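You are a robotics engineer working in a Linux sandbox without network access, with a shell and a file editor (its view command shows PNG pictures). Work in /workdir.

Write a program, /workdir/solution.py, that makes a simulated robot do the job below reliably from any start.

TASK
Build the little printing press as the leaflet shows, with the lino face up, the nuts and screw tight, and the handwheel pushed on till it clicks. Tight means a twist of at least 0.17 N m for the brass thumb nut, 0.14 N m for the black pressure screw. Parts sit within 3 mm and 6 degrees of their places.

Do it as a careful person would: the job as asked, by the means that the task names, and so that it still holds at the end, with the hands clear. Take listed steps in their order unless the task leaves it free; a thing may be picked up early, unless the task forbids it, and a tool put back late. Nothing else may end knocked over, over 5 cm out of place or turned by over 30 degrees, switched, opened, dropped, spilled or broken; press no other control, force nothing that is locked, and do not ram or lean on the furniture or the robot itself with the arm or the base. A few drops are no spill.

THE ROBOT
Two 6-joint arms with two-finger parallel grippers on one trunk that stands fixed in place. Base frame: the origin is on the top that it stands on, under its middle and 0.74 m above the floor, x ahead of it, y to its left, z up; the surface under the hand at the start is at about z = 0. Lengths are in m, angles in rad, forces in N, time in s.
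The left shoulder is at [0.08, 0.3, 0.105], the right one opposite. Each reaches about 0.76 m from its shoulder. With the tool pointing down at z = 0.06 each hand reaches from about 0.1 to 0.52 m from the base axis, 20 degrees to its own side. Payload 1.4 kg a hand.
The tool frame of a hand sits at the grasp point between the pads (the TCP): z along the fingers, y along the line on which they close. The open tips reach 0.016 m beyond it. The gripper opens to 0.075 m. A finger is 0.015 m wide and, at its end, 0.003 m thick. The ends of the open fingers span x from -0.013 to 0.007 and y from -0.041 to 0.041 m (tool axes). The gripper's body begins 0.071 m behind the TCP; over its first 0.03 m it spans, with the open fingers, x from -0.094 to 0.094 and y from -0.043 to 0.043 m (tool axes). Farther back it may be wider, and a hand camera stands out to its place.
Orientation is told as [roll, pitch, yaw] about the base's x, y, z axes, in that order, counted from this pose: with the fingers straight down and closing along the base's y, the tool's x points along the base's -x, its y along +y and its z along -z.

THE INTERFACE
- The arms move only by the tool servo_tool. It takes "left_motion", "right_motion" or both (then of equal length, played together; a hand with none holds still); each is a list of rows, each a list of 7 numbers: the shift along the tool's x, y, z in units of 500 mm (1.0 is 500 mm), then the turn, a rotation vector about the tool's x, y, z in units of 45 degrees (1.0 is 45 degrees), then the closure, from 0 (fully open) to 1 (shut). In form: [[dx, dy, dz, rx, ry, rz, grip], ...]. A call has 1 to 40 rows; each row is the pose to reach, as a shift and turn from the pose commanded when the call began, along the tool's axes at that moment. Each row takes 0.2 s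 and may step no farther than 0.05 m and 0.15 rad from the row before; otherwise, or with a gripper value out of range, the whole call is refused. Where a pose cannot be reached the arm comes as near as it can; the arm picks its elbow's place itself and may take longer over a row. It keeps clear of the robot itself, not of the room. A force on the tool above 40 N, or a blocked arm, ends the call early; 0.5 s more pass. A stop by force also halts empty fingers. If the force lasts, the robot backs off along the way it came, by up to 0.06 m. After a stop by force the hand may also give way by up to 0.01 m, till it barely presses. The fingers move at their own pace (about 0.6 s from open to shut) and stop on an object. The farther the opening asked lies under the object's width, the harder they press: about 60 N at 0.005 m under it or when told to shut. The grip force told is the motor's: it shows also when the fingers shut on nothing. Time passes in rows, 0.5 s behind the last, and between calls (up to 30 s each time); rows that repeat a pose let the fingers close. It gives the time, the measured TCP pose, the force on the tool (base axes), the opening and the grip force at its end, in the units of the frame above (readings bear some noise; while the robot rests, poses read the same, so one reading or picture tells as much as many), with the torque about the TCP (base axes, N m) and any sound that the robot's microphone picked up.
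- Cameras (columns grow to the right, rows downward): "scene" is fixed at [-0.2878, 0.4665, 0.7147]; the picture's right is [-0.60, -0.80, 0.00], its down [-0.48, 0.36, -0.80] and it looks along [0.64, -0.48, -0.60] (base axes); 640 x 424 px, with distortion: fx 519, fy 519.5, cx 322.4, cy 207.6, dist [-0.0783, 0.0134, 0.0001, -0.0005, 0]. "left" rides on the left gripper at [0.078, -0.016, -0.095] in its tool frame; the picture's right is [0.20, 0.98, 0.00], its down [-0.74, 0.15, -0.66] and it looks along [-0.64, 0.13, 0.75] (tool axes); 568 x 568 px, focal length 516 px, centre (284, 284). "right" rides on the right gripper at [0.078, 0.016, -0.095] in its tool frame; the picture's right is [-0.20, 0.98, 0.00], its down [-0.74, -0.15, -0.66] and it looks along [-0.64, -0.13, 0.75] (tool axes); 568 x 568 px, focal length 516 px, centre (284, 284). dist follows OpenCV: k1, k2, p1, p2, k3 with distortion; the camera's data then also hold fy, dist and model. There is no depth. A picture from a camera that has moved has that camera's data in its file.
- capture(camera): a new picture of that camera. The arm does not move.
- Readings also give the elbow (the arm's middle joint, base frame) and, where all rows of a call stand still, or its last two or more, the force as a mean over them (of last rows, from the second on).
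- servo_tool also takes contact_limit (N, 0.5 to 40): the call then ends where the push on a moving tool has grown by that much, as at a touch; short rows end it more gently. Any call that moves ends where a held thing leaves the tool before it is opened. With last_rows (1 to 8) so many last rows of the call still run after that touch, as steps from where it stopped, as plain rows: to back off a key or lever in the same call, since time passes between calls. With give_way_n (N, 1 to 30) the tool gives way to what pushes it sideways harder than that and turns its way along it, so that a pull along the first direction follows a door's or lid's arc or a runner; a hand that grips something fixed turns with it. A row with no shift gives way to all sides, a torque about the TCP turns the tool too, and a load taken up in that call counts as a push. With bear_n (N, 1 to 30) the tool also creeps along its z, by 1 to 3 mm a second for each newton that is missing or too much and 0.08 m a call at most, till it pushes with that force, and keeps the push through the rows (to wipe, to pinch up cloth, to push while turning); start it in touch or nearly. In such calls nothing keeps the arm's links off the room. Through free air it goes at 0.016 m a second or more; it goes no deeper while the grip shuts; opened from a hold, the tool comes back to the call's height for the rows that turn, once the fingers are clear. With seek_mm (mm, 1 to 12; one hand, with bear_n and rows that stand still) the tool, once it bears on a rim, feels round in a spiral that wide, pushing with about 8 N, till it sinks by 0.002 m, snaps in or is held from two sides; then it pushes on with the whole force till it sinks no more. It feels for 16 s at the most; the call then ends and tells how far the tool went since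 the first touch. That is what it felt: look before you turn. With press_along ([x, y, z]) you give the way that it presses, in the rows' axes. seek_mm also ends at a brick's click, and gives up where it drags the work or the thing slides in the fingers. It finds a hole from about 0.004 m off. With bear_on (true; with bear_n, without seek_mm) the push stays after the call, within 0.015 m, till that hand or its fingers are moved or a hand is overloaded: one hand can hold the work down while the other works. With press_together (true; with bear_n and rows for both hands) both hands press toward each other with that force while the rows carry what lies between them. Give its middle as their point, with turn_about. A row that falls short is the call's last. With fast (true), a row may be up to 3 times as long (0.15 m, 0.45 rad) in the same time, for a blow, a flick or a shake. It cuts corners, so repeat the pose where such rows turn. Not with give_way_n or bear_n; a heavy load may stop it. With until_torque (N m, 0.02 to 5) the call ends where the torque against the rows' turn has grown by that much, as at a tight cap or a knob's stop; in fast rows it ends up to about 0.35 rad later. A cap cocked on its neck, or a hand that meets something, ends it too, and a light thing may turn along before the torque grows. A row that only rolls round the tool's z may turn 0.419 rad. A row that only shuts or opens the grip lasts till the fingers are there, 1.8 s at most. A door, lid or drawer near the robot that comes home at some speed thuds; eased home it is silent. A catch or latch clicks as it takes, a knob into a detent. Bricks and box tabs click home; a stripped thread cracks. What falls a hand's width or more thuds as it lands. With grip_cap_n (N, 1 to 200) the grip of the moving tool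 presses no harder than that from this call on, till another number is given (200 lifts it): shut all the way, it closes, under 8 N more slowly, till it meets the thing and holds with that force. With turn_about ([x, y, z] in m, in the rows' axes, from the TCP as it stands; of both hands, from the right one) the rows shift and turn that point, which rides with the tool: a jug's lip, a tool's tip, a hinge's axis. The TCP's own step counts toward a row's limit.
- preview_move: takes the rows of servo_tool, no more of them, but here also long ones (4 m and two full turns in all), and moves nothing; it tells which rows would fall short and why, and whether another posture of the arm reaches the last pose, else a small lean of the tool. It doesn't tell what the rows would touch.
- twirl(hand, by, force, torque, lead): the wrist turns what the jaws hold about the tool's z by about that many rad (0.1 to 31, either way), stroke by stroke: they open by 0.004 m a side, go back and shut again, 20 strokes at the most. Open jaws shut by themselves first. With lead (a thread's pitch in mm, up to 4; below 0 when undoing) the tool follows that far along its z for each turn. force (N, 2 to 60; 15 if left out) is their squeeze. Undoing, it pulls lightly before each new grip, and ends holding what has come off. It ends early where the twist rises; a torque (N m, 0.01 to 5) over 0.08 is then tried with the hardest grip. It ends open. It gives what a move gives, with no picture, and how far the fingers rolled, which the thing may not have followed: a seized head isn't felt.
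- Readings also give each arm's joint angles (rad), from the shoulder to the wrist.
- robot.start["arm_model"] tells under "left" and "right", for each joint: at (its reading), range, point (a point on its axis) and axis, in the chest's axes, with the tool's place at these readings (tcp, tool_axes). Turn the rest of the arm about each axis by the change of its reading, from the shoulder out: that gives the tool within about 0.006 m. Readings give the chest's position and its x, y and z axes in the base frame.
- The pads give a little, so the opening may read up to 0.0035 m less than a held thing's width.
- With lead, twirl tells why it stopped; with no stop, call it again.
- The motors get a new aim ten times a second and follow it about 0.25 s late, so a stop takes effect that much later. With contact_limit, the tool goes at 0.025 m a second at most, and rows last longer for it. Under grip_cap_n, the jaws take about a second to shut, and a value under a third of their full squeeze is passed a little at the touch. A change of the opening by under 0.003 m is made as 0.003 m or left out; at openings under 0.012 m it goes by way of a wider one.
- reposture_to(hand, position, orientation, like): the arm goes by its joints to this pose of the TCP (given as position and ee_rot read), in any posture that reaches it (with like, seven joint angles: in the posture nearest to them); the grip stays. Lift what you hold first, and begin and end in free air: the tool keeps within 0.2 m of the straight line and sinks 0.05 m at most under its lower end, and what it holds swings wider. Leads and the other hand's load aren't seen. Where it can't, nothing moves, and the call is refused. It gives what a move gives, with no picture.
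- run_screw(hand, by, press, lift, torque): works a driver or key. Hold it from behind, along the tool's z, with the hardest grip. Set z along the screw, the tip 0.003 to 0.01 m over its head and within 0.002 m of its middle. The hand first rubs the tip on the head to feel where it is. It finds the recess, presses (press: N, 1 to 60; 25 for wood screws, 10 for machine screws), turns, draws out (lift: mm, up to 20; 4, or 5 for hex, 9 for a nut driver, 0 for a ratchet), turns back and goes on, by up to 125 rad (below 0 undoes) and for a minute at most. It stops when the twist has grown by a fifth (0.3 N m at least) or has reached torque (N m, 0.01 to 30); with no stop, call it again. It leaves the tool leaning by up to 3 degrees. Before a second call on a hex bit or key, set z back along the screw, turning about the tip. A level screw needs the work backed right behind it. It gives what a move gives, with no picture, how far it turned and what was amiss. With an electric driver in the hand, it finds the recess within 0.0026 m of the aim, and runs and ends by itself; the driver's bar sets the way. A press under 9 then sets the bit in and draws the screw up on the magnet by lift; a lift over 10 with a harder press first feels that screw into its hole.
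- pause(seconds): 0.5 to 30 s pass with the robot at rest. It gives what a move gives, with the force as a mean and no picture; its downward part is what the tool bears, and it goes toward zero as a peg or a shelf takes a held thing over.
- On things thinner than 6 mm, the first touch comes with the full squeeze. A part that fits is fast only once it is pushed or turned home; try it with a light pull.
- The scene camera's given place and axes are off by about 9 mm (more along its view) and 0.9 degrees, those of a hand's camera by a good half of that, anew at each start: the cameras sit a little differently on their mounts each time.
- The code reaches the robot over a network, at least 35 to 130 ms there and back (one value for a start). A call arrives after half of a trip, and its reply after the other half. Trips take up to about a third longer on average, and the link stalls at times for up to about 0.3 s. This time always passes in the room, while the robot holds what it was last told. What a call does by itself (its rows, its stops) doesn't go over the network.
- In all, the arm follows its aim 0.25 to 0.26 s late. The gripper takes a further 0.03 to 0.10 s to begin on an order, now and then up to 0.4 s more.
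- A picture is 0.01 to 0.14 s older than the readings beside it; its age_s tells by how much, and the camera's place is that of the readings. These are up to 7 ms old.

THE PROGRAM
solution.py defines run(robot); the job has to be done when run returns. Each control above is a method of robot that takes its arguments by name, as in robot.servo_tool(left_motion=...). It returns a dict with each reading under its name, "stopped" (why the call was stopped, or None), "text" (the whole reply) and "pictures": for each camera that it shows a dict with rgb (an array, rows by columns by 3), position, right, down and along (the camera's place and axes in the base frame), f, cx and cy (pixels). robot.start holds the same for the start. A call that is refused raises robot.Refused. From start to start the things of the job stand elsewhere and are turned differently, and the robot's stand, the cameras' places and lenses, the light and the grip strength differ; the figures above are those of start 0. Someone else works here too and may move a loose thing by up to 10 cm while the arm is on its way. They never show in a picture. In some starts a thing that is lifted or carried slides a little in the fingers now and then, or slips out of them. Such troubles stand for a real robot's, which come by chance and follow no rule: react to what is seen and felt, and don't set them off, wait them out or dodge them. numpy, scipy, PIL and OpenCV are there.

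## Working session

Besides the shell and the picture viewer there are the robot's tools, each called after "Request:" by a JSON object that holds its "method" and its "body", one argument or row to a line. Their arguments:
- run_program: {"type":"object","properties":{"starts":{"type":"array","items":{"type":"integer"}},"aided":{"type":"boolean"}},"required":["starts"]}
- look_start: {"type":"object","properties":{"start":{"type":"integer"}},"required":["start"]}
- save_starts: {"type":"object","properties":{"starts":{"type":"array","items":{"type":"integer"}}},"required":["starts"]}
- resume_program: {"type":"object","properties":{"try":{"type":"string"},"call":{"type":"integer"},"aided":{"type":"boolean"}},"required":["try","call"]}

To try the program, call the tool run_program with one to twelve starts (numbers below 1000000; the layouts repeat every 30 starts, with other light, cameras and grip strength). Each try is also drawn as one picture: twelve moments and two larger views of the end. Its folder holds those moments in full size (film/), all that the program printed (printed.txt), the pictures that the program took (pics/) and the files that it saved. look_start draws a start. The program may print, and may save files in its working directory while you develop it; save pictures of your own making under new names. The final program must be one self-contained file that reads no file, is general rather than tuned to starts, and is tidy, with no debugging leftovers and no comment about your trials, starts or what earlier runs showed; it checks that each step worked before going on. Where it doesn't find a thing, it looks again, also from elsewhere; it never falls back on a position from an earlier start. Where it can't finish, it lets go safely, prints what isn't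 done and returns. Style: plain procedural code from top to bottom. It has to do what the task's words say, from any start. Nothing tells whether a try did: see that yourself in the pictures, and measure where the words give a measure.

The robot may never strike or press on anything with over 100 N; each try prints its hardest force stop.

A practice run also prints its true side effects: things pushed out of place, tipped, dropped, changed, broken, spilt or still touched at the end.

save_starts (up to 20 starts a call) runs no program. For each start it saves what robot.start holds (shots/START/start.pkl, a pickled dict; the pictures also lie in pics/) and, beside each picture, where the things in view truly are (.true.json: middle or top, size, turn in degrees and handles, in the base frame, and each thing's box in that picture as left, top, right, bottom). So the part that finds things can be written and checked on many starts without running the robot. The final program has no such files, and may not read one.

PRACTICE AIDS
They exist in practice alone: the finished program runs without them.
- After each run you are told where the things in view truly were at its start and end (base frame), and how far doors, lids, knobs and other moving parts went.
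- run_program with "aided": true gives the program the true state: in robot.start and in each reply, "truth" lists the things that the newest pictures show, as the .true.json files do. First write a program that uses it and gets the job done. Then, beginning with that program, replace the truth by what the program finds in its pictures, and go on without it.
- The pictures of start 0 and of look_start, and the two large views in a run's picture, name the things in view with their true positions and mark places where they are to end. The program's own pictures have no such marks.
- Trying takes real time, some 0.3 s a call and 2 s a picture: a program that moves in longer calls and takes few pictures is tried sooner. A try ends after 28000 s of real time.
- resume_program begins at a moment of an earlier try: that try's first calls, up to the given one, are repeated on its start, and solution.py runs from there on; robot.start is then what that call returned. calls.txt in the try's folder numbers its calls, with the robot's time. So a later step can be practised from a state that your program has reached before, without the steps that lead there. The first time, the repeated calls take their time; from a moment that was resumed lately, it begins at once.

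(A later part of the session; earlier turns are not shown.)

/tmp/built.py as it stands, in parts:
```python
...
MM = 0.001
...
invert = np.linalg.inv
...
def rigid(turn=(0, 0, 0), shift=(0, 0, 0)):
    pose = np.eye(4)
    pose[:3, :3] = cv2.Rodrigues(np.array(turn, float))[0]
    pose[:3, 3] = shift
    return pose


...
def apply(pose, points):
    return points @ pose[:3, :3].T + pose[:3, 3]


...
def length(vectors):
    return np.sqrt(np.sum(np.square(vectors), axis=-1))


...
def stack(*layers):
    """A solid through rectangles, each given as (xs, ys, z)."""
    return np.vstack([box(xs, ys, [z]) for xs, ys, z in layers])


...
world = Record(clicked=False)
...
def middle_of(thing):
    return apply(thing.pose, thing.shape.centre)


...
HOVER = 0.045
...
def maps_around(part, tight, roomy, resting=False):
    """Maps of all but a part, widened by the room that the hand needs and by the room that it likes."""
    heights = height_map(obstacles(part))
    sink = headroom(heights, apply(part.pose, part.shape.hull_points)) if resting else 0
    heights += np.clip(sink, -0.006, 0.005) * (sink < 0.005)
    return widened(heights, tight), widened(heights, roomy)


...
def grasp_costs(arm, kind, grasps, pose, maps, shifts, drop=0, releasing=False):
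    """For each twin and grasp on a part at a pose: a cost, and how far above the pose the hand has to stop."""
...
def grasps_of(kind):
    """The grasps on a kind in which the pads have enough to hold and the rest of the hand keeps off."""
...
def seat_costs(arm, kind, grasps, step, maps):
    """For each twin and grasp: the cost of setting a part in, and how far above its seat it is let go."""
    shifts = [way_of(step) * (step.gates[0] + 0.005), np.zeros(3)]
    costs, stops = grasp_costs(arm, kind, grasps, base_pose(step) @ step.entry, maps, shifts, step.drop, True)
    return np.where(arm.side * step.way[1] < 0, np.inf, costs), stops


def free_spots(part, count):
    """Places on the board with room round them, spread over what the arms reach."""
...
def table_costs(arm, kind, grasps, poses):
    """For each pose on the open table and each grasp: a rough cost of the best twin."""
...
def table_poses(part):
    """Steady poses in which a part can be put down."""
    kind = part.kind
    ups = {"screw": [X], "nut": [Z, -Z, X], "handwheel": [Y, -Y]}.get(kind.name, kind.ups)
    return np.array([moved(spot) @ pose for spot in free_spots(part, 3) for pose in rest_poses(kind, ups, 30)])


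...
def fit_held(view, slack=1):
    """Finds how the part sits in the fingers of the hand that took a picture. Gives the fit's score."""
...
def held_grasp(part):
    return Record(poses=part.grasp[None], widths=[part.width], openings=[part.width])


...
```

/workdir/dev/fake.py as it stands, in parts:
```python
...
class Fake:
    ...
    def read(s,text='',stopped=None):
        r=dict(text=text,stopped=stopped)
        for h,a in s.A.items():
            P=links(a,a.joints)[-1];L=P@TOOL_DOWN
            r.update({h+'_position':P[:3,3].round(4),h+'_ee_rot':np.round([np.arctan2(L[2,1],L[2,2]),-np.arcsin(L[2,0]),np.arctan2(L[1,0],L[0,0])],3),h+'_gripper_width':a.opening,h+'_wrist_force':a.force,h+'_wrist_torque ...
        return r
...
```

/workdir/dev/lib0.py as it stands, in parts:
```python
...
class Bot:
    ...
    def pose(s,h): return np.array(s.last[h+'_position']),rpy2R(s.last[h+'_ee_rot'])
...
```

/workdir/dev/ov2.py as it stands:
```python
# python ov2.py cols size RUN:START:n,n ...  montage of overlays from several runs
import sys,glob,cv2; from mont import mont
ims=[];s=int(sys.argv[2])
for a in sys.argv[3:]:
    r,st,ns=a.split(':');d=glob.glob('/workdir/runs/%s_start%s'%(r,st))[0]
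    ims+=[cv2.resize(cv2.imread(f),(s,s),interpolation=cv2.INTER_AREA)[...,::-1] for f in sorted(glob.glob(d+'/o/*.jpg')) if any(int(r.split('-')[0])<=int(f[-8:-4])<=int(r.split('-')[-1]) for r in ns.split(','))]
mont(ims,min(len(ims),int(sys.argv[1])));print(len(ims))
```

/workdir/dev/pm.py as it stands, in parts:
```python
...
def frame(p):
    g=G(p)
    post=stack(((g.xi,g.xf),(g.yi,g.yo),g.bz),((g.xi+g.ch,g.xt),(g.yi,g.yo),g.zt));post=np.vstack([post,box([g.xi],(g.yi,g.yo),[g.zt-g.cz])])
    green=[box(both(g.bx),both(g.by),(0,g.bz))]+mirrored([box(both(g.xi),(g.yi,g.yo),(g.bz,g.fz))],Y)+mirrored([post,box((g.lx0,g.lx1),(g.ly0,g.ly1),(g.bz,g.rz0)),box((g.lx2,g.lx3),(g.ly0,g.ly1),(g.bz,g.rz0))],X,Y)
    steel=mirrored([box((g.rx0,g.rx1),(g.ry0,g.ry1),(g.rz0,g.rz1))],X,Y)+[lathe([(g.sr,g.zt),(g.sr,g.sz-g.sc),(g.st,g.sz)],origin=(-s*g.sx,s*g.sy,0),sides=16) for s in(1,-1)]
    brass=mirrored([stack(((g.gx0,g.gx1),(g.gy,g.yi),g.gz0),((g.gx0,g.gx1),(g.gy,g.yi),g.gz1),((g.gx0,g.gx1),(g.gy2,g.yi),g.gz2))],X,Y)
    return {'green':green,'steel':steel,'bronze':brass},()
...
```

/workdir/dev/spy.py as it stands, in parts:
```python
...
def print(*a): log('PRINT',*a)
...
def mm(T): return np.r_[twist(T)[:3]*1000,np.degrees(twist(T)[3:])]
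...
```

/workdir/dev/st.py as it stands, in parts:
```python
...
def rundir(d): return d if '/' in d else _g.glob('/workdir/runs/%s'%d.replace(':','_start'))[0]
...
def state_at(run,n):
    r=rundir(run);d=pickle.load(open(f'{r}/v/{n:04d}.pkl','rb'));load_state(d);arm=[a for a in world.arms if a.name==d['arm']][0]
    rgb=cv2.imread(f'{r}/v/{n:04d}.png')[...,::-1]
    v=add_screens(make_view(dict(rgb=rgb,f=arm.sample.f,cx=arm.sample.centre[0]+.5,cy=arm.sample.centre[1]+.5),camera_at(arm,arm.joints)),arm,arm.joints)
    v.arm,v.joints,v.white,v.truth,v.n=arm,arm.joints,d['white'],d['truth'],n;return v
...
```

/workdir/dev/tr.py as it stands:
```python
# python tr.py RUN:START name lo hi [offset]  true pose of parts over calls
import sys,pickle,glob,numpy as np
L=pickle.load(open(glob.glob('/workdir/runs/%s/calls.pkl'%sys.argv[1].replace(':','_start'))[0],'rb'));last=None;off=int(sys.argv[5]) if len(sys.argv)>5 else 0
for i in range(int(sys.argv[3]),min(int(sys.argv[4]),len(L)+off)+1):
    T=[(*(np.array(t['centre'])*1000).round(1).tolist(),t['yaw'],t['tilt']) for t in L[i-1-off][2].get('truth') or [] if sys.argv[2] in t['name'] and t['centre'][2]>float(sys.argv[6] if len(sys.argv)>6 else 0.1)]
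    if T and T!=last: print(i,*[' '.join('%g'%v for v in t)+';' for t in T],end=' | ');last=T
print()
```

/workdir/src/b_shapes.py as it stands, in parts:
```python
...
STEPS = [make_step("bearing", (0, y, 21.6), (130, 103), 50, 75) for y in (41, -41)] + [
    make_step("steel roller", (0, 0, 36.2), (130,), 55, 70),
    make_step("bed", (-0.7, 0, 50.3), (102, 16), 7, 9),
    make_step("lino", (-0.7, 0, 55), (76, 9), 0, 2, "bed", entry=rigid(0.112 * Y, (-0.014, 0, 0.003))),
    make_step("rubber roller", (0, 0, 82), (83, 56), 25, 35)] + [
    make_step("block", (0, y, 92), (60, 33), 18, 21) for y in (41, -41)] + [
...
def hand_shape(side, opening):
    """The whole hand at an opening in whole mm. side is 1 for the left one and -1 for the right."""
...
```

```bash
cd /workdir/dev; W=150 ./lg 027:11 1215 1340 | grep -v "glide" | head -50; echo; W=150 ./lg 027:20 1367 1420 | grep -v "glide" | head -30
```

```text
1215 seat screw True 0.65/0.82/0.94 [0.6 0.8 117.8 -0.1 -0.3 0.1] [1.3 1.5 -0.1]
1215 checkpoint s12 sim 2956 real 4743
1217 examine handwheel 1.36 0.88/1.00/0.99 [-55.9 -320.9 27.7 -3.7 1.3 -179.7]
1217 plan handwheel right cost 0.6 w 56 [0 -6.6 2.2 -119.3 -119.3 -15.7] 0
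1220 refit True 0.88/0.92/0.90 [-55 -320 30.1 -3.7 -0.8 -179.5]
1222 refit True 0.86/0.92/0.90 [-54.8 -320.6 30 -3.7 -0.8 -179.7]
1223 press [0.2 -0.6 0.1] F [1.1 -0.3 0.4]
1224 fingers 0 -> 53.9
1226 held 0.85 [0.3 -5.9 0.6 -118.9 -119.6 -15.7]
1233 measure 0.88/0.90:0.91 0.88/0.65:0.67 [-4.4 -95.4 33.4 -0.5 -27.2 -0.2] grasp [0.3 -5.9 0.5]
1236 measure 0.88/0.90:0.90 0.83/0.66:0.70 [-1.6 -93.8 35.5 0.4 -30.9 0] grasp [0.3 -5.9 0.5]
1239 measure 0.90/0.88:0.95 0.81/0.58:0.68 [-0.9 -84.3 36.7 0.5 -30.4 -0.1] grasp [0.4 -5.8 0.8]
1242 measure 0.88/0.88:0.96 0.79/0.59:0.66 [-0.8 -84.7 36.2 -0.1 -30 -0] grasp [0.4 -5.8 0.7]
1243 press [0.3 -0.9 -0.3] F [-2.1 0.2 -1.1]
1255 measure 0.89/0.88:0.96 0.80/0.59:0.70 [-0.2 -85.2 36.2 0.2 -30.2 -0.1] grasp [0.4 -5.8 0.7]
1256 press [-0.3 -0.7 0.1] F [-1.1 -0.3 -0.1]
1268 measure 0.89/0.88:0.98 0.77/0.63:0.71 [-1.4 -84.8 35.7 0.2 -29.7 -0.1] grasp [0.4 -5.8 0.7]
1271 measure 0.89/0.88:0.93 0.80/0.58:0.69 [0.5 -84.7 36.2 0 -30.1 0] grasp [0.4 -5.7 0.8]
1272 press [0.5 -0.1 0.3] F [-0.8 -1.4 -1.1]
1284 measure 0.90/0.88:0.99 0.83/0.62:0.71 [-1.1 -84 35.7 0.3 -29.8 0.1] grasp [0.3 -5.8 0.7]
1287 measure 0.91/0.88:0.93 0.83/0.59:0.69 [0.4 -84.4 36.8 0.1 -30.1 0.3] grasp [0.4 -5.7 0.9]
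1288 press [0.5 -0.6 0.6] F [-0.9 -0.1 -0.5]
1300 measure 0.82/0.88:0.96 0.83/0.60:0.71 [0.3 -84.5 36.6 0 -30.3 -0.1] grasp [0.4 -5.6 0.9]
1301 press [-0.6 -0 -0] F [0.3 0.2 -1.7]
1313 measure 0.87/0.82:0.82 0.39/0.67:0.71 [0.9 -85.3 42.5 0.2 -30.1 -0.1] grasp [0.4 -5.6 0.8]
1316 measure 0.79/0.88:0.88 0.35/0.60:0.71 [0.5 -84.7 37.7 -0.2 -30.1 -0.5] grasp [0.4 -5.6 0.8]
1319 measure 0.79/0.88:0.95 0.80/0.56:0.70 [0.4 -83.6 31 0.3 -30.3 0.2] grasp [0.4 -5.6 0.8]
1322 measure 0.79/0.88:0.97 0.82/0.61:0.70 [0.3 -83.8 35.1 -0.1 -30 0.2] grasp [0.5 -5.5 1]
1323 press [-1.1 -0.1 -0.6] F [-0.6 0.5 -1.4]
1333 PRINT the handwheel does not go in
1339 advance short 6.9 F [2.4 2.2 4.5]
1339 Traceback (most recent call last):

1367 seat screw True 0.64/0.82/0.92 [0.4 -0.1 117.8 0.2 0.1 -0.5] [0.8 0.9 -0.1]
1367 checkpoint s12 sim 3270 real 5310
1369 examine handwheel 1.43 0.96/1.00/0.99 [-53.7 -309.2 27.8 -1.1 -1.4 0.4]
1369 plan handwheel right cost 0.5 w 56 [-0 -7.2 9.1 -123.4 -123.4 -8.1] 0
1372 refit True 0.86/1.00/0.93 [-54.9 -308.6 27.5 -0.8 -1.4 0.6]
1374 refit True 0.87/1.00/0.93 [-54.2 -307.8 27.6 -0.6 -1.4 0.8]
1375 press [-1.1 0.2 0.3] F [0.4 -0.1 0.7]
1376 fingers 0 -> 54.7
1378 held 0.91 [0.1 -7.4 8.8 -123.4 -123.1 -8.5]
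1385 measure 0.91/0.91:0.97 0.91/0.91:0.73 [-4.1 -94.9 35.1 0.4 -29.9 -0.8] grasp [0.2 -7.3 9]
1388 measure 0.92/0.91:0.95 0.94/0.69:0.72 [-1 -94.2 36.1 -0.2 -30 -0.2] grasp [0.1 -7.3 8.9]
1391 measure 0.83/0.68:0.79 0.99/0.68:0.71 [-0.7 -83.5 35.8 -0.2 -29.5 -0.3] grasp [-0.1 -7.7 8.5]
1394 measure 0.83/0.71:0.81 0.94/0.68:0.75 [-0.4 -83.9 35.6 0 -29.8 -0] grasp [-0 -7.5 8.7]
1395 press [0.6 -0.4 0.6] F [-2.2 0.9 -0.6]
1397 poke left 0 [2.9 50.4 146] [0.1 -0.5 -0.9]
1398 fingers 0 -> 0.0
1412 SOUND ['heard: snap']
1418 checkpoint s13 sim 3385 real 5623
1419 seat bed True 0.96/0.39/0.99 [1 0.6 50 -0.2 0.5 -0.5] 
```

```bash
cd /workdir/dev; cat cl.py; python tr.py 027:11 handwheel 1215 1339 0 0.0; python tr.py 027:11 frame 1215 1339 0 0.0
```

```text
# python cl.py RUN:START lo hi   raw calls
import sys,pickle,glob,numpy as np
np.set_printoptions(precision=1,suppress=True,linewidth=200)
L=pickle.load(open(glob.glob('/workdir/runs/%s/calls.pkl'%sys.argv[1].replace(':','_start'))[0],'rb'));off=int(sys.argv[5]) if len(sys.argv)>5 else 0
for i in range(int(sys.argv[2]),int(sys.argv[3])+1):
    name,kw,r=L[i-1-off]
    if name=='capture': continue
    h='left' if 'left_motion' in kw else 'right';rows=kw.get(h+'_motion',[])
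    print(i,h[0],len(rows),'t%.0f'%r['time'],np.array(r[h+'_position'])*1000,'w %.1f g %.0f'%(r[h+'_gripper_width']*1000,r[h+'_grasp_force']),'F',np.array(r[h+'_wrist_force']),r['stopped'] or '',*([r['text'][:int(sys.argv[4])]] if len(sys.argv)>4 and int(sys.argv[4]) else []))
1215 325 -442 34 0 90; | 1224 327 -442 36 0 90; | 1225 326 -442 79 1 90; | 1227 426 -361 214 -22 152; | 1228 375 -237 39 0 90; | 1229 376 -232 39 0 90; | 1234 379 -231 41 2 89; | 1237 380 -221 42 1 90; | 1240 380 -221 41 0 90; | 1243 381 -214 41 -1 90; | 1244 380 -212 42 1 90; | 1246 381 -211 41 0 90; | 1248 382 -211 39 0 90; | 1249 382 -211 39 1 90; | 1250 382 -211 38 0 90; | 1251 382 -211 37 0 90; | 1252 383 -211 41 0 90; | 1253 381 -221 41 1 90; | 1256 381 -212 41 0 90; | 1257 380 -211 42 1 90; | 1259 381 -210 42 1 90; | 1260 381 -210 41 1 90; | 1261 381 -210 40 0 90; | 1262 382 -210 39 0 90; | 1263 383 -210 38 0 90; | 1265 382 -210 41 0 90; | 1266 380 -219 41 0 90; | 1269 381 -219 41 0 90; | 1272 381 -211 42 0 90; | 1273 381 -210 42 1 90; | 1275 381 -209 42 0 90; | 1276 381 -209 40 0 90; | 1277 381 -209 39 0 90; | 1278 381 -209 38 0 90; | 1279 383 -209 39 0 90; | 1280 382 -209 37 0 90; | 1281 382 -209 41 0 90; | 1282 380 -217 41 1 90; | 1285 381 -218 42 0 90; | 1288 381 -211 41 -1 90; | 1289 380 -209 42 0 90; | 1291 381 -208 41 0 90; | 1292 381 -208 41 -1 90; | 1293 381 -208 39 -1 90; | 1294 382 -208 39 -1 90; | 1295 383 -208 38 0 90; | 1297 382 -208 41 -1 90; | 1298 381 -217 42 -1 90; | 1301 381 -210 40 0 90; | 1302 380 -208 41 1 90; | 1303 380 -207 40 0 90; | 1304 380 -207 40 -1 90; | 1305 381 -207 39 0 90; | 1306 382 -207 38 -1 90; | 1307 382 -207 38 0 90; | 1308 382 -207 37 0 90; | 1309 383 -207 37 0 90; | 1310 383 -207 40 0 90; | 1311 381 -217 42 0 90; | 1314 381 -216 36 0 90; | 1317 382 -215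 36 1 90; | 1320 381 -215 40 -1 90; | 1323 377 -209 41 -1 90; | 1324 376 -207 42 1 90; | 1325 377 -206 42 0 90; | 1326 377 -206 41 0 90; | 1327 377 -206 40 0 90; | 1328 378 -206 40 0 90; | 1329 378 -206 39 0 90; | 1330 379 -206 39 0 90; | 1331 379 -206 37 0 90; | 1332 380 -206 42 -1 90; | 1333 378 -229 42 -1 90; | 1334 379 -229 42 -1 90; | 1335 344 99 184 38 94; | 1336 241 113 80 -117 91; | 1337 239 111 57 -118 91; | 1338 239 111 46 -118 90; | 1339 241 110 34 -122 90; | 
1215 381 -130 79 -90 0; | 1245 381 -129 79 -90 0; | 1258 381 -128 79 -90 0; | 1274 381 -127 79 -90 0; | 1275 382 -127 79 -90 0; | 1290 382 -126 79 -90 0; | 1302 382 -125 79 -90 0; | 1324 382 -124 79 -90 0; | 
```

```bash
cd /workdir/dev; python tr.py 027:20 handwheel 1367 1420 0 0.0; ls ../runs/027_start11/o | awk '$1>"1216" && $1<"1244"' | tr '\n' ' '; python ov2.py 4 300 027:11:1217,1222,1226,1241,1242 027:20:1369,1378,1393
```

```text
1367 326 -442 34 -180 90; | 1376 325 -442 34 -180 90; | 1377 325 -442 77 171 90; | 1379 375 -238 43 1 91; | 1380 376 -232 41 1 91; | 1382 377 -232 41 1 91; | 1386 380 -231 41 0 90; | 1389 381 -221 41 1 90; | 1395 382 -215 42 1 90; | 1396 380 -207 43 4 91; | 1397 380 -204 42 3 91; | 1406 380 -204 42 2 91; | 1409 380 -203 42 1 91; | 1410 380 -203 42 0 90; | 1412 380 -202 42 0 90; | 1417 380 -202 42 -1 90; | 
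1217.jpg 1220.jpg 1222.jpg 1226.jpg 1232.jpg 1233.jpg 1235.jpg 1236.jpg 1238.jpg 1239.jpg 1241.jpg 1242.jpg 8
```

View /workdir/pics/a.png

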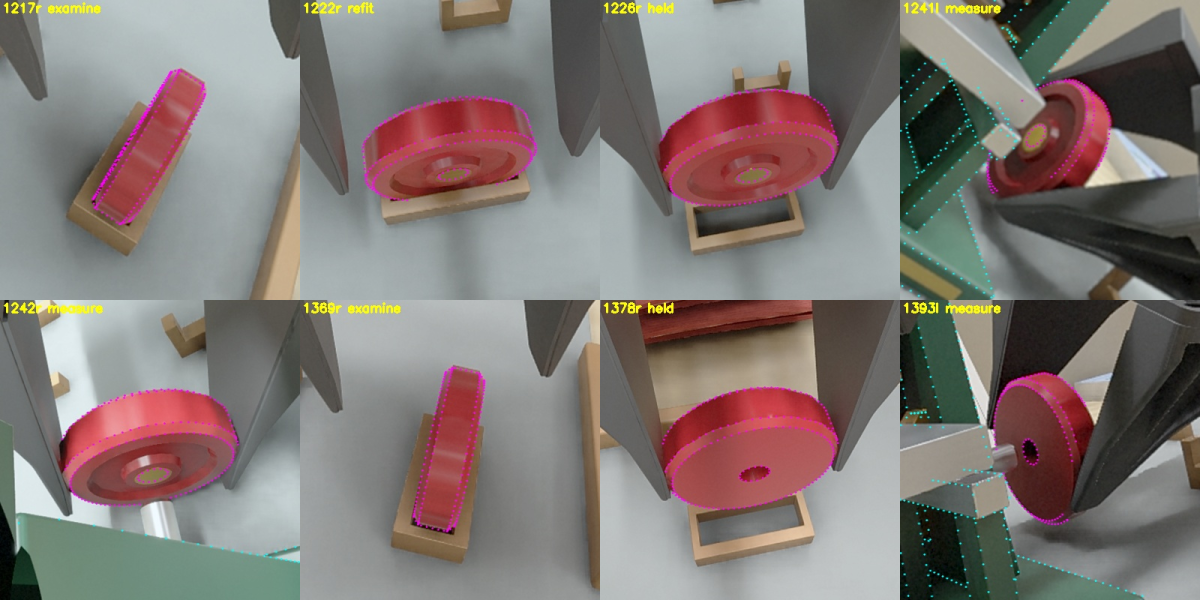

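```bash
cd /workdir/dev; for s in 15 16 17 20 29 8 26 0 2 11 24; do echo "== $s"; a=$(grep -a "checkpoint s3 " ../runs/027_start$s/log.txt | cut -d' ' -f1); b=$(grep -a "checkpoint s4 " ../runs/027_start$s/log.txt | cut -d' ' -f1); W=95 ./lg 027:$s $a ${b:-999} "plan|PRINT|seat|checkpoint s4" | head -14; done
```

```text
== 15
278 seat bed True 0.62/0.62/0.93 [0.5 -0.1 50 -0.7 0 0] 
281 plan lino right cost 2.2 w 44 [-32.9 -0 16.1 0 127.5 -0] 0
293 PRINT the lino does not sit well in the fingers
301 plan lino right cost 2.4 w 54 [0 4.1 20.6 -114.9 114.9 22.9] 0
342 seat lino True 0.86/0.79/0.95 [-12.4 -0.4 58.2 -0.3 6.9 -0.4] [2.4 -0.5 -0.6]
354 seat lino True 0.95/0.62/0.96 [1.6 -0.5 55.3 0.1 0 0.3] [2.1 -0.6 -0.5]
354 checkpoint s4 sim 901 real 1450
== 16
239 seat bed True 0.69/0.55/0.85 [-1.6 0.1 50.3 0.5 0.1 0.2] 
242 plan lino right cost 1.7 w 44 [-31.9 0 17.5 0 135 0] 0
305 PRINT the lino does not go in
318 plan lino left cost 4.5 w 44 [-29.1 0 17.7 0 135 -0] 0
327 PRINT the lino slipped out of the fingers
331 plan lino right cost 6.4 w 44 [-29.1 -0 17.7 0 135 -0] 0
342 PRINT the lino does not sit well in the fingers
353 plan lino left cost 6.4 w 44 [-29.1 -0 17.7 0 135 -0] 0
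383 seat lino True 0.90/0.55/0.84 [-16.7 -0.1 58.6 -0.1 6.5 -0.5] [-1.6 -1.4 0.4]
395 seat lino True 0.81/0.82/0.97 [-2.5 -0.4 55.8 -0.1 -0.2 -0.4] [-2.4 -0.4 0.9]
395 checkpoint s4 sim 945 real 1499
== 17
256 seat bed True 0.78/0.67/0.81 [0.6 0.2 50.4 0.1 0 0.4] 
260 plan lino right cost 3.6 w 44 [-31.9 0 17.6 0 135 -0] 0
270 PRINT the lino does not sit well in the fingers
279 plan lino left cost 2.1 w 44 [-29.7 0 19.7 0 127.5 -0] 0
312 seat lino True 0.76/0.68/0.82 [-13.5 -0.2 58.7 0.4 6.5 0.7] [1.5 0.5 0.4]
324 seat lino True 0.97/0.71/0.98 [0.5 0.1 55.7 0 -0.3 0.6] [1.3 0.3 0.4]
324 checkpoint s4 sim 809 real 1240
== 20
238 seat bed True 0.82/0.63/0.84 [0.4 -0 50.1 -0.3 -0 0] 
241 plan lino left cost 1.8 w 44 [-26.7 -0 16.7 170.4 -0 57.9] 0
250 PRINT the lino does not sit well in the fingers
259 plan lino left cost 1.7 w 44 [-26.7 0 19.7 170.4 -0 57.9] 0
272 PRINT the right arm finds no place to look from
281 plan lino left cost 1.7 w 44 [-26.7 -0 19.7 170.4 -0 57.9] 0
342 seat lino True 0.90/0.70/0.70 [-12.1 0.4 59.1 0.5 6.6 -0.3] [1.1 -0.1 0.4]
355 seat lino True 1.00/0.54/0.95 [0.4 0.2 55.8 0.1 0.2 -0.4] [0.3 -0 0.7]
355 checkpoint s4 sim 851 real 1314
== 29
224 seat bed True 0.83/0.55/0.88 [-0.4 -0.1 50.9 0.3 0.3 0.2] 
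227 plan lino left cost 3.1 w 44 [31.9 -0 17.5 166.3 0 -68.9] 0
236 PRINT the lino does not sit well in the fingers
246 plan lino right cost 3.1 w 44 [-31.9 0 17.8 0 135 -0] 0
288 seat lino True 0.82/0.66/0.75 [-15.4 -0.1 59.2 -0.7 7.1 0.5] [0.1 -0.1 0.3]
300 seat lino True 0.89/0.39/0.91 [-0.5 -0.3 55.7 0.2 -0 -0] [0.1 -0.7 0.4]
300 checkpoint s4 sim 718 real 1119
== 8
236 seat bed True 0.95/0.83/0.92 [-0.6 0.2 50.5 1.2 -0.2 -0.2] 
239 plan lino right cost 1.7 w 54 [0 5.6 19.9 -114.9 114.9 22.9] 0
289 PRINT the lino does not go in
299 plan lino left cost 2.9 w 44 [-31.9 0 17.7 0 135 -0] 0
307 PRINT the fingers do not get round the lino
310 plan lino right cost 3.5 w 54 [-0 5.6 19.9 -114.9 114.9 22.9] 0
314 PRINT the lino is not where it was seen
324 plan lino right cost 8.5 w 44 [-2.2 -0 20.8 -0 172.5 -0] 12
343 plan lino right cost 1.8 w 44 [-32.9 -0 16.1 0 127.5 -0] 0
380 seat lino True 0.50/0.63/0.67 [-14.5 -0.1 58.4 -0 5.9 -0.1] [-0.3 -0.1 0.4]
392 seat lino True 0.77/0.53/1.00 [-1.5 -0.1 55.5 -0 -0.3 -0.3] [-1.6 0.1 0.5]
392 checkpoint s4 sim 966 real 1637
== 26
222 seat bed True 0.77/0.65/0.81 [0.3 0.4 50.4 -0.7 0.3 -0.7] 
225 plan lino left cost inf w 54 [0 -0.2 18.1 -123.4 -123.4 -8.1] 48
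244 plan lino right cost inf w 54 [-0 -1 18 127.3 -127.3 0] 48
262 plan lino right cost inf w 54 [-0 -1 18 127.3 -127.3 0] 48
280 plan lino right cost inf w 54 [-0 -1 18 127.3 -127.3 0] 48
298 plan lino right cost inf w 54 [-0 -1 18 127.3 -127.3 -0] 48
316 plan lino right cost inf w 54 [-0 -1 18 127.3 -127.3 -0] 48
334 plan lino right cost inf w 54 [-0 -1 18 127.3 -127.3 -0] 48
351 plan lino right cost inf w 54 [-0 -1 18 127.3 -127.3 -0] 48
368 plan lino right cost inf w 54 [0 -1 18 127.3 -127.3 -0] 48
386 plan lino right cost inf w 54 [-0 -1 18 127.3 -127.3 0] 48
403 plan lino right cost inf w 54 [-0 -1 18 127.3 -127.3 -0] 48
421 plan lino right cost inf w 54 [-0 -1 18 127.3 -127.3 -0] 48
439 plan lino right cost inf w 54 [0 -1 18 127.3 -127.3 -0] 48
== 0
240 seat bed True 0.83/0.54/0.71 [0.6 -0.2 50 -0.4 0.1 -0] 
243 plan lino right cost 2.0 w 54 [-0 3.3 20.4 119.3 119.3 -15.7] 0
276 seat lino False 0.93/1.00/0.96 [-10.2 0.7 58.3 0.5 6.6 -0.2] [1.6 0.4 -0.2]
287 seat lino True 0.98/0.70/1.00 [0.8 0.4 55.5 -0.2 -0 -0.1] [0.4 0.3 0.3]
287 checkpoint s4 sim 732 real 1139
== 2
263 seat bed True 0.69/0.58/0.97 [0.2 0.3 50.8 -0.4 -0.1 -0.3] 
266 plan lino left cost 6.0 w 44 [1.4 -0 21 0 -165 -0] 12
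284 plan lino right cost 2.9 w 44 [-31.9 -0 17.5 0 135 0] 0
320 seat lino True 0.44/0.69/0.63 [-11.6 0.2 59.1 -0.9 6.8 -0.1] [1.6 -0.7 0]
332 seat lino True 0.78/0.38/0.99 [1.1 0 55.4 -0.5 0.1 0] [0.9 -0.1 0.3]
332 checkpoint s4 sim 807 real 1283
== 11
224 seat bed True 0.82/0.64/0.92 [0.2 0.4 50.5 -0.8 0.1 -0.1] 
227 plan lino left cost 5.0 w 44 [0.2 -0 21.1 -0 -172.5 0] 12
246 plan lino left cost 2.0 w 44 [29.1 -0 19.9 -0 -142.5 0] 0
287 seat lino True 0.81/0.66/0.95 [-14.2 0.9 58.5 -0.4 7.4 -0.6] [0.1 0 0.1]
300 seat lino True 0.97/0.52/0.93 [-0.2 0.2 55.6 -0.5 0.2 -1] [-0.1 -0.5 0.3]
300 checkpoint s4 sim 746 real 1141
== 24
223 seat bed True 0.87/0.64/0.94 [-0.5 -0.2 50.4 0.9 -0.1 -0.4] 
226 plan lino left cost 3.1 w 44 [31.9 0 20.5 166.3 -0 -68.9] 0
268 seat lino False 0.72/1.00/0.95 [-11.9 -0.3 59.2 0.2 7 0.6] [-0.4 0.2 0.6]
279 seat lino True 0.96/0.53/0.99 [-1.2 -0.2 55.7 0.2 0.1 0.6] [-1.8 -0.1 0.7]
279 checkpoint s4 sim 686 real 1085
```

```bash
cd /workdir/dev; export OMP_NUM_THREADS=1 OPENBLAS_NUM_THREADS=1; cat > l1.py <<'EOF'
from ds import *
step=STEPS[4]
def prep(run,n):
    v=state_at(run,n)
    for p in world.parts:
        if p.state=='fitted': p.step=min((s for s in STEPS if s.name==p.kind.name),key=lambda s:length((world.frame.pose@s.seat-p.pose)[:3,3]))
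    return v
for run,n in (('027:26',225),('027:20',241),('027:17',260)):
    v=prep(run,n);part=[p for p in world.parts if p.kind.name=='lino'][0];G=grasps_of(part.kind);print(run,world.frame.pose[:3,3])
    step.drop=0.02
    for t,r in((2,4),(1,4)):
      for arm in world.arms:
        c,s=seat_costs(arm,part.kind,G,step,maps_around(part,t,r));ok=np.isfinite(c)
        print(t,arm.name,ok.sum(),[(ok&(s<=d*MM)).sum() for d in(0,1,2,3,5,8)])
        if t==2:
          for k in np.argsort(np.where(ok,s+1e-5*c,9),axis=None)[:4]:
            a,g=np.unravel_index(k,c.shape);T=step.entry@part.kind.twins[a]@G.poses[g];print('   ',G.widths[g],'%.1f stop %.1f'%(c[a,g],s[a,g]*1000),(T[:3,3]*1000).round(),T[:3,2].round(2),T[:3,0].round(2))
for run,n in (('027:15',292),('027:16',341),('027:17',269),('027:20',249),('027:29',235)):
    while not os.path.exists(rundir(run)+'/v/%04d.pkl'%n): n+=1
    v=prep(run,n);arm=v.arm;part=arm.held
    if part is None: print(run,'none');continue
    fit_held(v);c,s=seat_costs(arm,part.kind,held_grasp(part),step,maps_around(part,1,4));print(run,n,c.ravel(),s.ravel()*1000,mm(part.grasp))
EOF
python l1.py
```

```text
027:26 [ 0.381 -0.135  0.006]
2 left 95 [np.int64(38), np.int64(42), np.int64(48), np.int64(55), np.int64(59), np.int64(64)]
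    44 0.4 stop 0.0 [-46.   0.  79.] [ 0.8  -0.   -0.59] [-0.59  0.   -0.8 ]
    44 0.5 stop 0.0 [-47.   0.  76.] [ 0.8  -0.   -0.59] [-0.59  0.   -0.8 ]
    44 0.6 stop 0.0 [-43.   0.  79.] [ 0.88 -0.   -0.48] [-0.48  0.   -0.88]
    44 0.6 stop 0.0 [-44.   0.  76.] [ 0.88 -0.   -0.48] [-0.48  0.   -0.88]
2 right 151 [np.int64(38), np.int64(42), np.int64(48), np.int64(56), np.int64(66), np.int64(82)]
    44 0.3 stop 0.0 [-46.   0.  79.] [ 0.8  -0.   -0.59] [-0.59  0.   -0.8 ]
    44 0.4 stop 0.0 [-43.   0.  79.] [ 0.88 -0.   -0.48] [-0.48  0.   -0.88]
    44 0.4 stop 0.0 [-44.   0.  76.] [ 0.88 -0.   -0.48] [-0.48  0.   -0.88]
    44 0.4 stop 0.0 [-47.   0.  81.] [ 0.88 -0.   -0.48] [-0.48  0.   -0.88]
1 left 120 [np.int64(47), np.int64(55), np.int64(61), np.int64(72), np.int64(78), np.int64(84)]
1 right 191 [np.int64(49), np.int64(57), np.int64(64), np.int64(75), np.int64(87), np.int64(107)]
027:20 [ 0.384 -0.122  0.006]
2 left 188 [np.int64(102), np.int64(115), np.int64(123), np.int64(136), np.int64(144), np.int64(154)]
    44 0.4 stop 0.0 [-41.   0.  79.] [ 0.8  -0.   -0.59] [-0.59  0.   -0.8 ]
    44 0.4 stop 0.0 [-43.   0.  80.] [ 0.8  -0.   -0.59] [-0.59  0.   -0.8 ]
    44 0.4 stop 0.0 [-41.   0.  82.] [ 0.8  -0.   -0.59] [-0.59  0.   -0.8 ]
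    44 0.4 stop 0.0 [-46.   0.  79.] [ 0.8  -0.   -0.59] [-0.59  0.   -0.8 ]
2 right 170 [np.int64(52), np.int64(59), np.int64(65), np.int64(75), np.int64(82), np.int64(99)]
    44 0.2 stop 0.0 [-45.   0.  81.] [ 0.72 -0.   -0.69] [-0.69  0.   -0.72]
    44 0.2 stop 0.0 [-42.   0.  78.] [ 0.72 -0.   -0.69] [-0.69  0.   -0.72]
    44 0.3 stop 0.0 [-46.   0.  78.] [ 0.72 -0.   -0.69] [-0.69  0.   -0.72]
    44 0.3 stop 0.0 [-41.   0.  82.] [ 0.8  -0.   -0.59] [-0.59  0.   -0.8 ]
1 left 213 [np.int64(107), np.int64(122), np.int64(133), np.int64(148), np.int64(162), np.int64(180)]
1 right 207 [np.int64(57), np.int64(68), np.int64(77), np.int64(89), np.int64(103), np.int64(127)]
027:17 [0.377 0.017 0.006]
2 left 182 [np.int64(49), np.int64(56), np.int64(65), np.int64(75), np.int64(83), np.int64(101)]
    44 0.2 stop 0.0 [-45.   0.  81.] [ 0.72 -0.   -0.69] [-0.69  0.   -0.72]
    44 0.3 stop 0.0 [-42.   0.  78.] [ 0.72 -0.   -0.69] [-0.69  0.   -0.72]
    44 0.3 stop 0.0 [-46.   0.  78.] [ 0.72 -0.   -0.69] [-0.69  0.   -0.72]
    44 0.3 stop 0.0 [-42.   0.  81.] [ 0.72 -0.   -0.69] [-0.69  0.   -0.72]
2 right 143 [np.int64(49), np.int64(56), np.int64(65), np.int64(75), np.int64(80), np.int64(87)]
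    44 0.3 stop 0.0 [-45.   0.  81.] [ 0.72 -0.   -0.69] [-0.69  0.   -0.72]
    44 0.3 stop 0.0 [-42.   0.  78.] [ 0.72 -0.   -0.69] [-0.69  0.   -0.72]
    44 0.3 stop 0.0 [-46.   0.  78.] [ 0.72 -0.   -0.69] [-0.69  0.   -0.72]
    44 0.4 stop 0.0 [-42.   0.  81.] [ 0.72 -0.   -0.69] [-0.69  0.   -0.72]
1 left 227 [np.int64(58), np.int64(68), np.int64(74), np.int64(86), np.int64(101), np.int64(129)]
1 right 189 [np.int64(58), np.int64(68), np.int64(74), np.int64(86), np.int64(98), np.int64(115)]
027:15 293 [0.642   inf] [2.983 0.   ] [-31.   -0.   12.9   0.  127.6  -0.7]
027:16 342 [3.272   inf] [0. 0.] [-28.6   0.3  16.6  -0.4 129.4   0.3]
027:17 270 [1.444   inf] [0.28 0.  ] [-30.7  -0.4  16.5   1.4 134.9  -1.2]
027:20 250 [0.842   inf] [0.492 0.   ] [ -26.1   -0.1   16.  -169.9    0.   -59.3]
027:29 236 [  inf 1.912] [0.    6.577] [  28.2    0.1   17.5 -166.     1.3   68.7]
```

```bash
cd /workdir/dev; export OMP_NUM_THREADS=1 OPENBLAS_NUM_THREADS=1; cat > l2.py <<'EOF'
exec(open('l1.py').read().split('for run,n')[0])
v=prep('027:26',244);part=[p for p in world.parts if p.kind.name=='lino'][0];kind=part.kind;G=grasps_of(kind)
print([(p.kind.name,(middle_of(p)*1000).round().tolist()) for p in world.parts if p.state=='loose'])
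near, far = maps_around(part, 2, 8, True), maps_around(part, 2, 4)
seats=np.array([seat_costs(arm, kind, G, step, far)[0].min(0) for arm in world.arms]);print(np.isfinite(seats).sum(1))
poses=table_poses(part);print(free_spots(part,3))
table = np.stack([table_costs(arm, kind, G, poses) for arm in world.arms], axis=1)
print(np.isfinite(table).sum(2).T);print(np.isfinite(table+seats).sum(2).T)
maps=maps_around(part,2,8)
print(np.array([[np.isfinite(grasp_costs(arm, kind, G, p, maps, [HOVER * Z, 0 * Z], MM)[0].min(0)+seats[a]).sum() for a,arm in enumerate(world.arms)] for p in poses]).T)
for g in np.nonzero(np.isfinite(seats).any(0))[0][::3]:
    T=G.poses[g];print(G.widths[g],(T[:3,3]*1000).round(),T[:3,2].round(2),'low %.1f'%(apply(T,hand_shape(1,int(G.openings[g])).corners)[:,2].min()*1000),seats[:,g].round(1),'%.1f'%G.costs[g])
EOF
python l2.py
```

```text
[('yoke', [399.0, 35.0, 25.0]), ('handwheel', [325.0, -442.0, 38.0]), ('nut', [513.0, -522.0, -2.0]), ('screw', [467.0, 96.0, 20.0]), ('block', [353.0, 42.0, 11.0]), ('lino', [254.0, -14.0, 16.0]), ('block', [472.0, -248.0, 11.0]), ('nut', [494.0, -521.0, 10.0])]
[38 38]
[[ 0.253 -0.014  0.007]
 [ 0.254  0.026  0.007]
 [ 0.255  0.166  0.006]]
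[[579 582 588 458 446 458 577 588 589 483 469 478 564 612 575 612 544 506]
 [582 481 471 484 591 588 587 456 444 456 587 578 373 188 148 262 185  57]]
[[0 0 0 0 0 0 0 0 0 0 0 0 0 0 0 0 0 0]
 [0 0 0 0 0 0 0 0 0 0 0 0 0 0 0 0 0 0]]
[[0 0 0 0 0 0 0 0 0 0 0 0 0 0 0 0 0 0]
 [0 0 0 0 0 0 0 0 0 0 0 0 0 0 0 0 0 0]]
44 [22.  0. 16.] [-0.92  0.   -0.38] low -45.7 [1.8 1.6] 0.8
44 [22.  0. 19.] [-0.92  0.   -0.38] low -42.7 [1.8 1.6] 1.4
44 [29.  0. 18.] [-0.87  0.   -0.5 ] low -26.5 [1.6 1.5] 1.1
44 [30.  0. 14.] [-0.97  0.   -0.26] low -63.8 [0.9 0.5] 1.0
44 [25.  0. 19.] [-0.87  0.   -0.5 ] low -25.5 [1.6 1.5] 0.9
44 [30.  0. 17.] [-0.97  0.   -0.26] low -60.8 [0.9 0.5] 1.5
44 [33.  0. 16.] [-0.79  0.   -0.61] low -10.1 [1.1 0.9] 1.2
44 [35.  0. 11.] [-0.97  0.   -0.26] low -66.8 [1.1 0.7] 1.1
44 [34.  0. 18.] [-0.87  0.   -0.5 ] low -26.5 [0.4 0.3] 1.5
44 [31.  0. 15.] [-0.92  0.   -0.38] low -47.2 [0.6 0.4] 0.8
44 [30.  0. 20.] [-0.79  0.   -0.61] low -6.5 [1.7 1.4] 1.1
44 [31.  0. 18.] [-0.92  0.   -0.38] low -44.2 [0.6 0.4] 1.1
44 [31.  0. 16.] [-0.97  0.   -0.26] low -61.9 [0.9 0.5] 1.1
```

```bash
cd /workdir/dev; export OMP_NUM_THREADS=1 OPENBLAS_NUM_THREADS=1; cat > l3.py <<'EOF'
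exec(open('l1.py').read().split('for run,n')[0])
def entry(x):
    a=np.arctan2(4.3,27.8+27-x);return rigid(a*Y,(-x*MM,0,(27*np.sin(a))*MM))
print(mm(step.seat),mm(invert(step.seat)@step.entry),mm(entry(14)),mm(entry(22)))
for run,n in (('027:26',244),('027:20',241),('027:17',260),('027:29',227),('027:15',281)):
    v=prep(run,n);part=[p for p in world.parts if p.kind.name=='lino'][0];kind=part.kind;G=grasps_of(kind)
    low=np.array([apply(T,hand_shape(1,int(o)).corners)[:,2].min() for T,o in zip(G.poses,G.openings)]);twin=low>0.0015
    out=[]
    for x in (14,18,22,25):
        step.entry=step.seat@entry(x);step.drop=0.004;r=[]
        for arm in world.arms:
            c,s=seat_costs(arm,kind,G,step,maps_around(part,2,4));c=np.where(s>0,np.inf,c).min(0)
            r.append('%d/%.1f'%((np.isfinite(c)&twin).sum(),(c+G.costs)[twin].min()))
        out.append(' '.join(r))
    print(run,' | '.join(out))
EOF
python l3.py
```

```text
[-0.7  0.  55.   0.   0.   0. ] [-14.    0.    3.    0.    6.4   0. ] [-14.    0.    2.8   0.    6.    0. ] [-22.    0.    3.5   0.    7.5   0. ]
027:26 0/inf 2/2.5 | 0/inf 5/1.9 | 0/inf 7/0.9 | 0/inf 10/0.9
027:20 10/1.4 2/2.3 | 13/1.3 5/1.3 | 14/1.2 10/0.9 | 18/1.1 11/0.7
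027:17 2/2.5 2/2.5 | 5/1.3 5/1.3 | 9/0.9 9/0.9 | 11/0.9 11/0.9
027:29 2/2.5 2/2.5 | 5/1.3 5/1.3 | 9/0.9 9/0.9 | 12/0.9 12/0.9
027:15 0/inf 4/2.1 | 2/2.3 6/1.3 | 3/1.9 10/0.9 | 1/1.8 10/0.9
```

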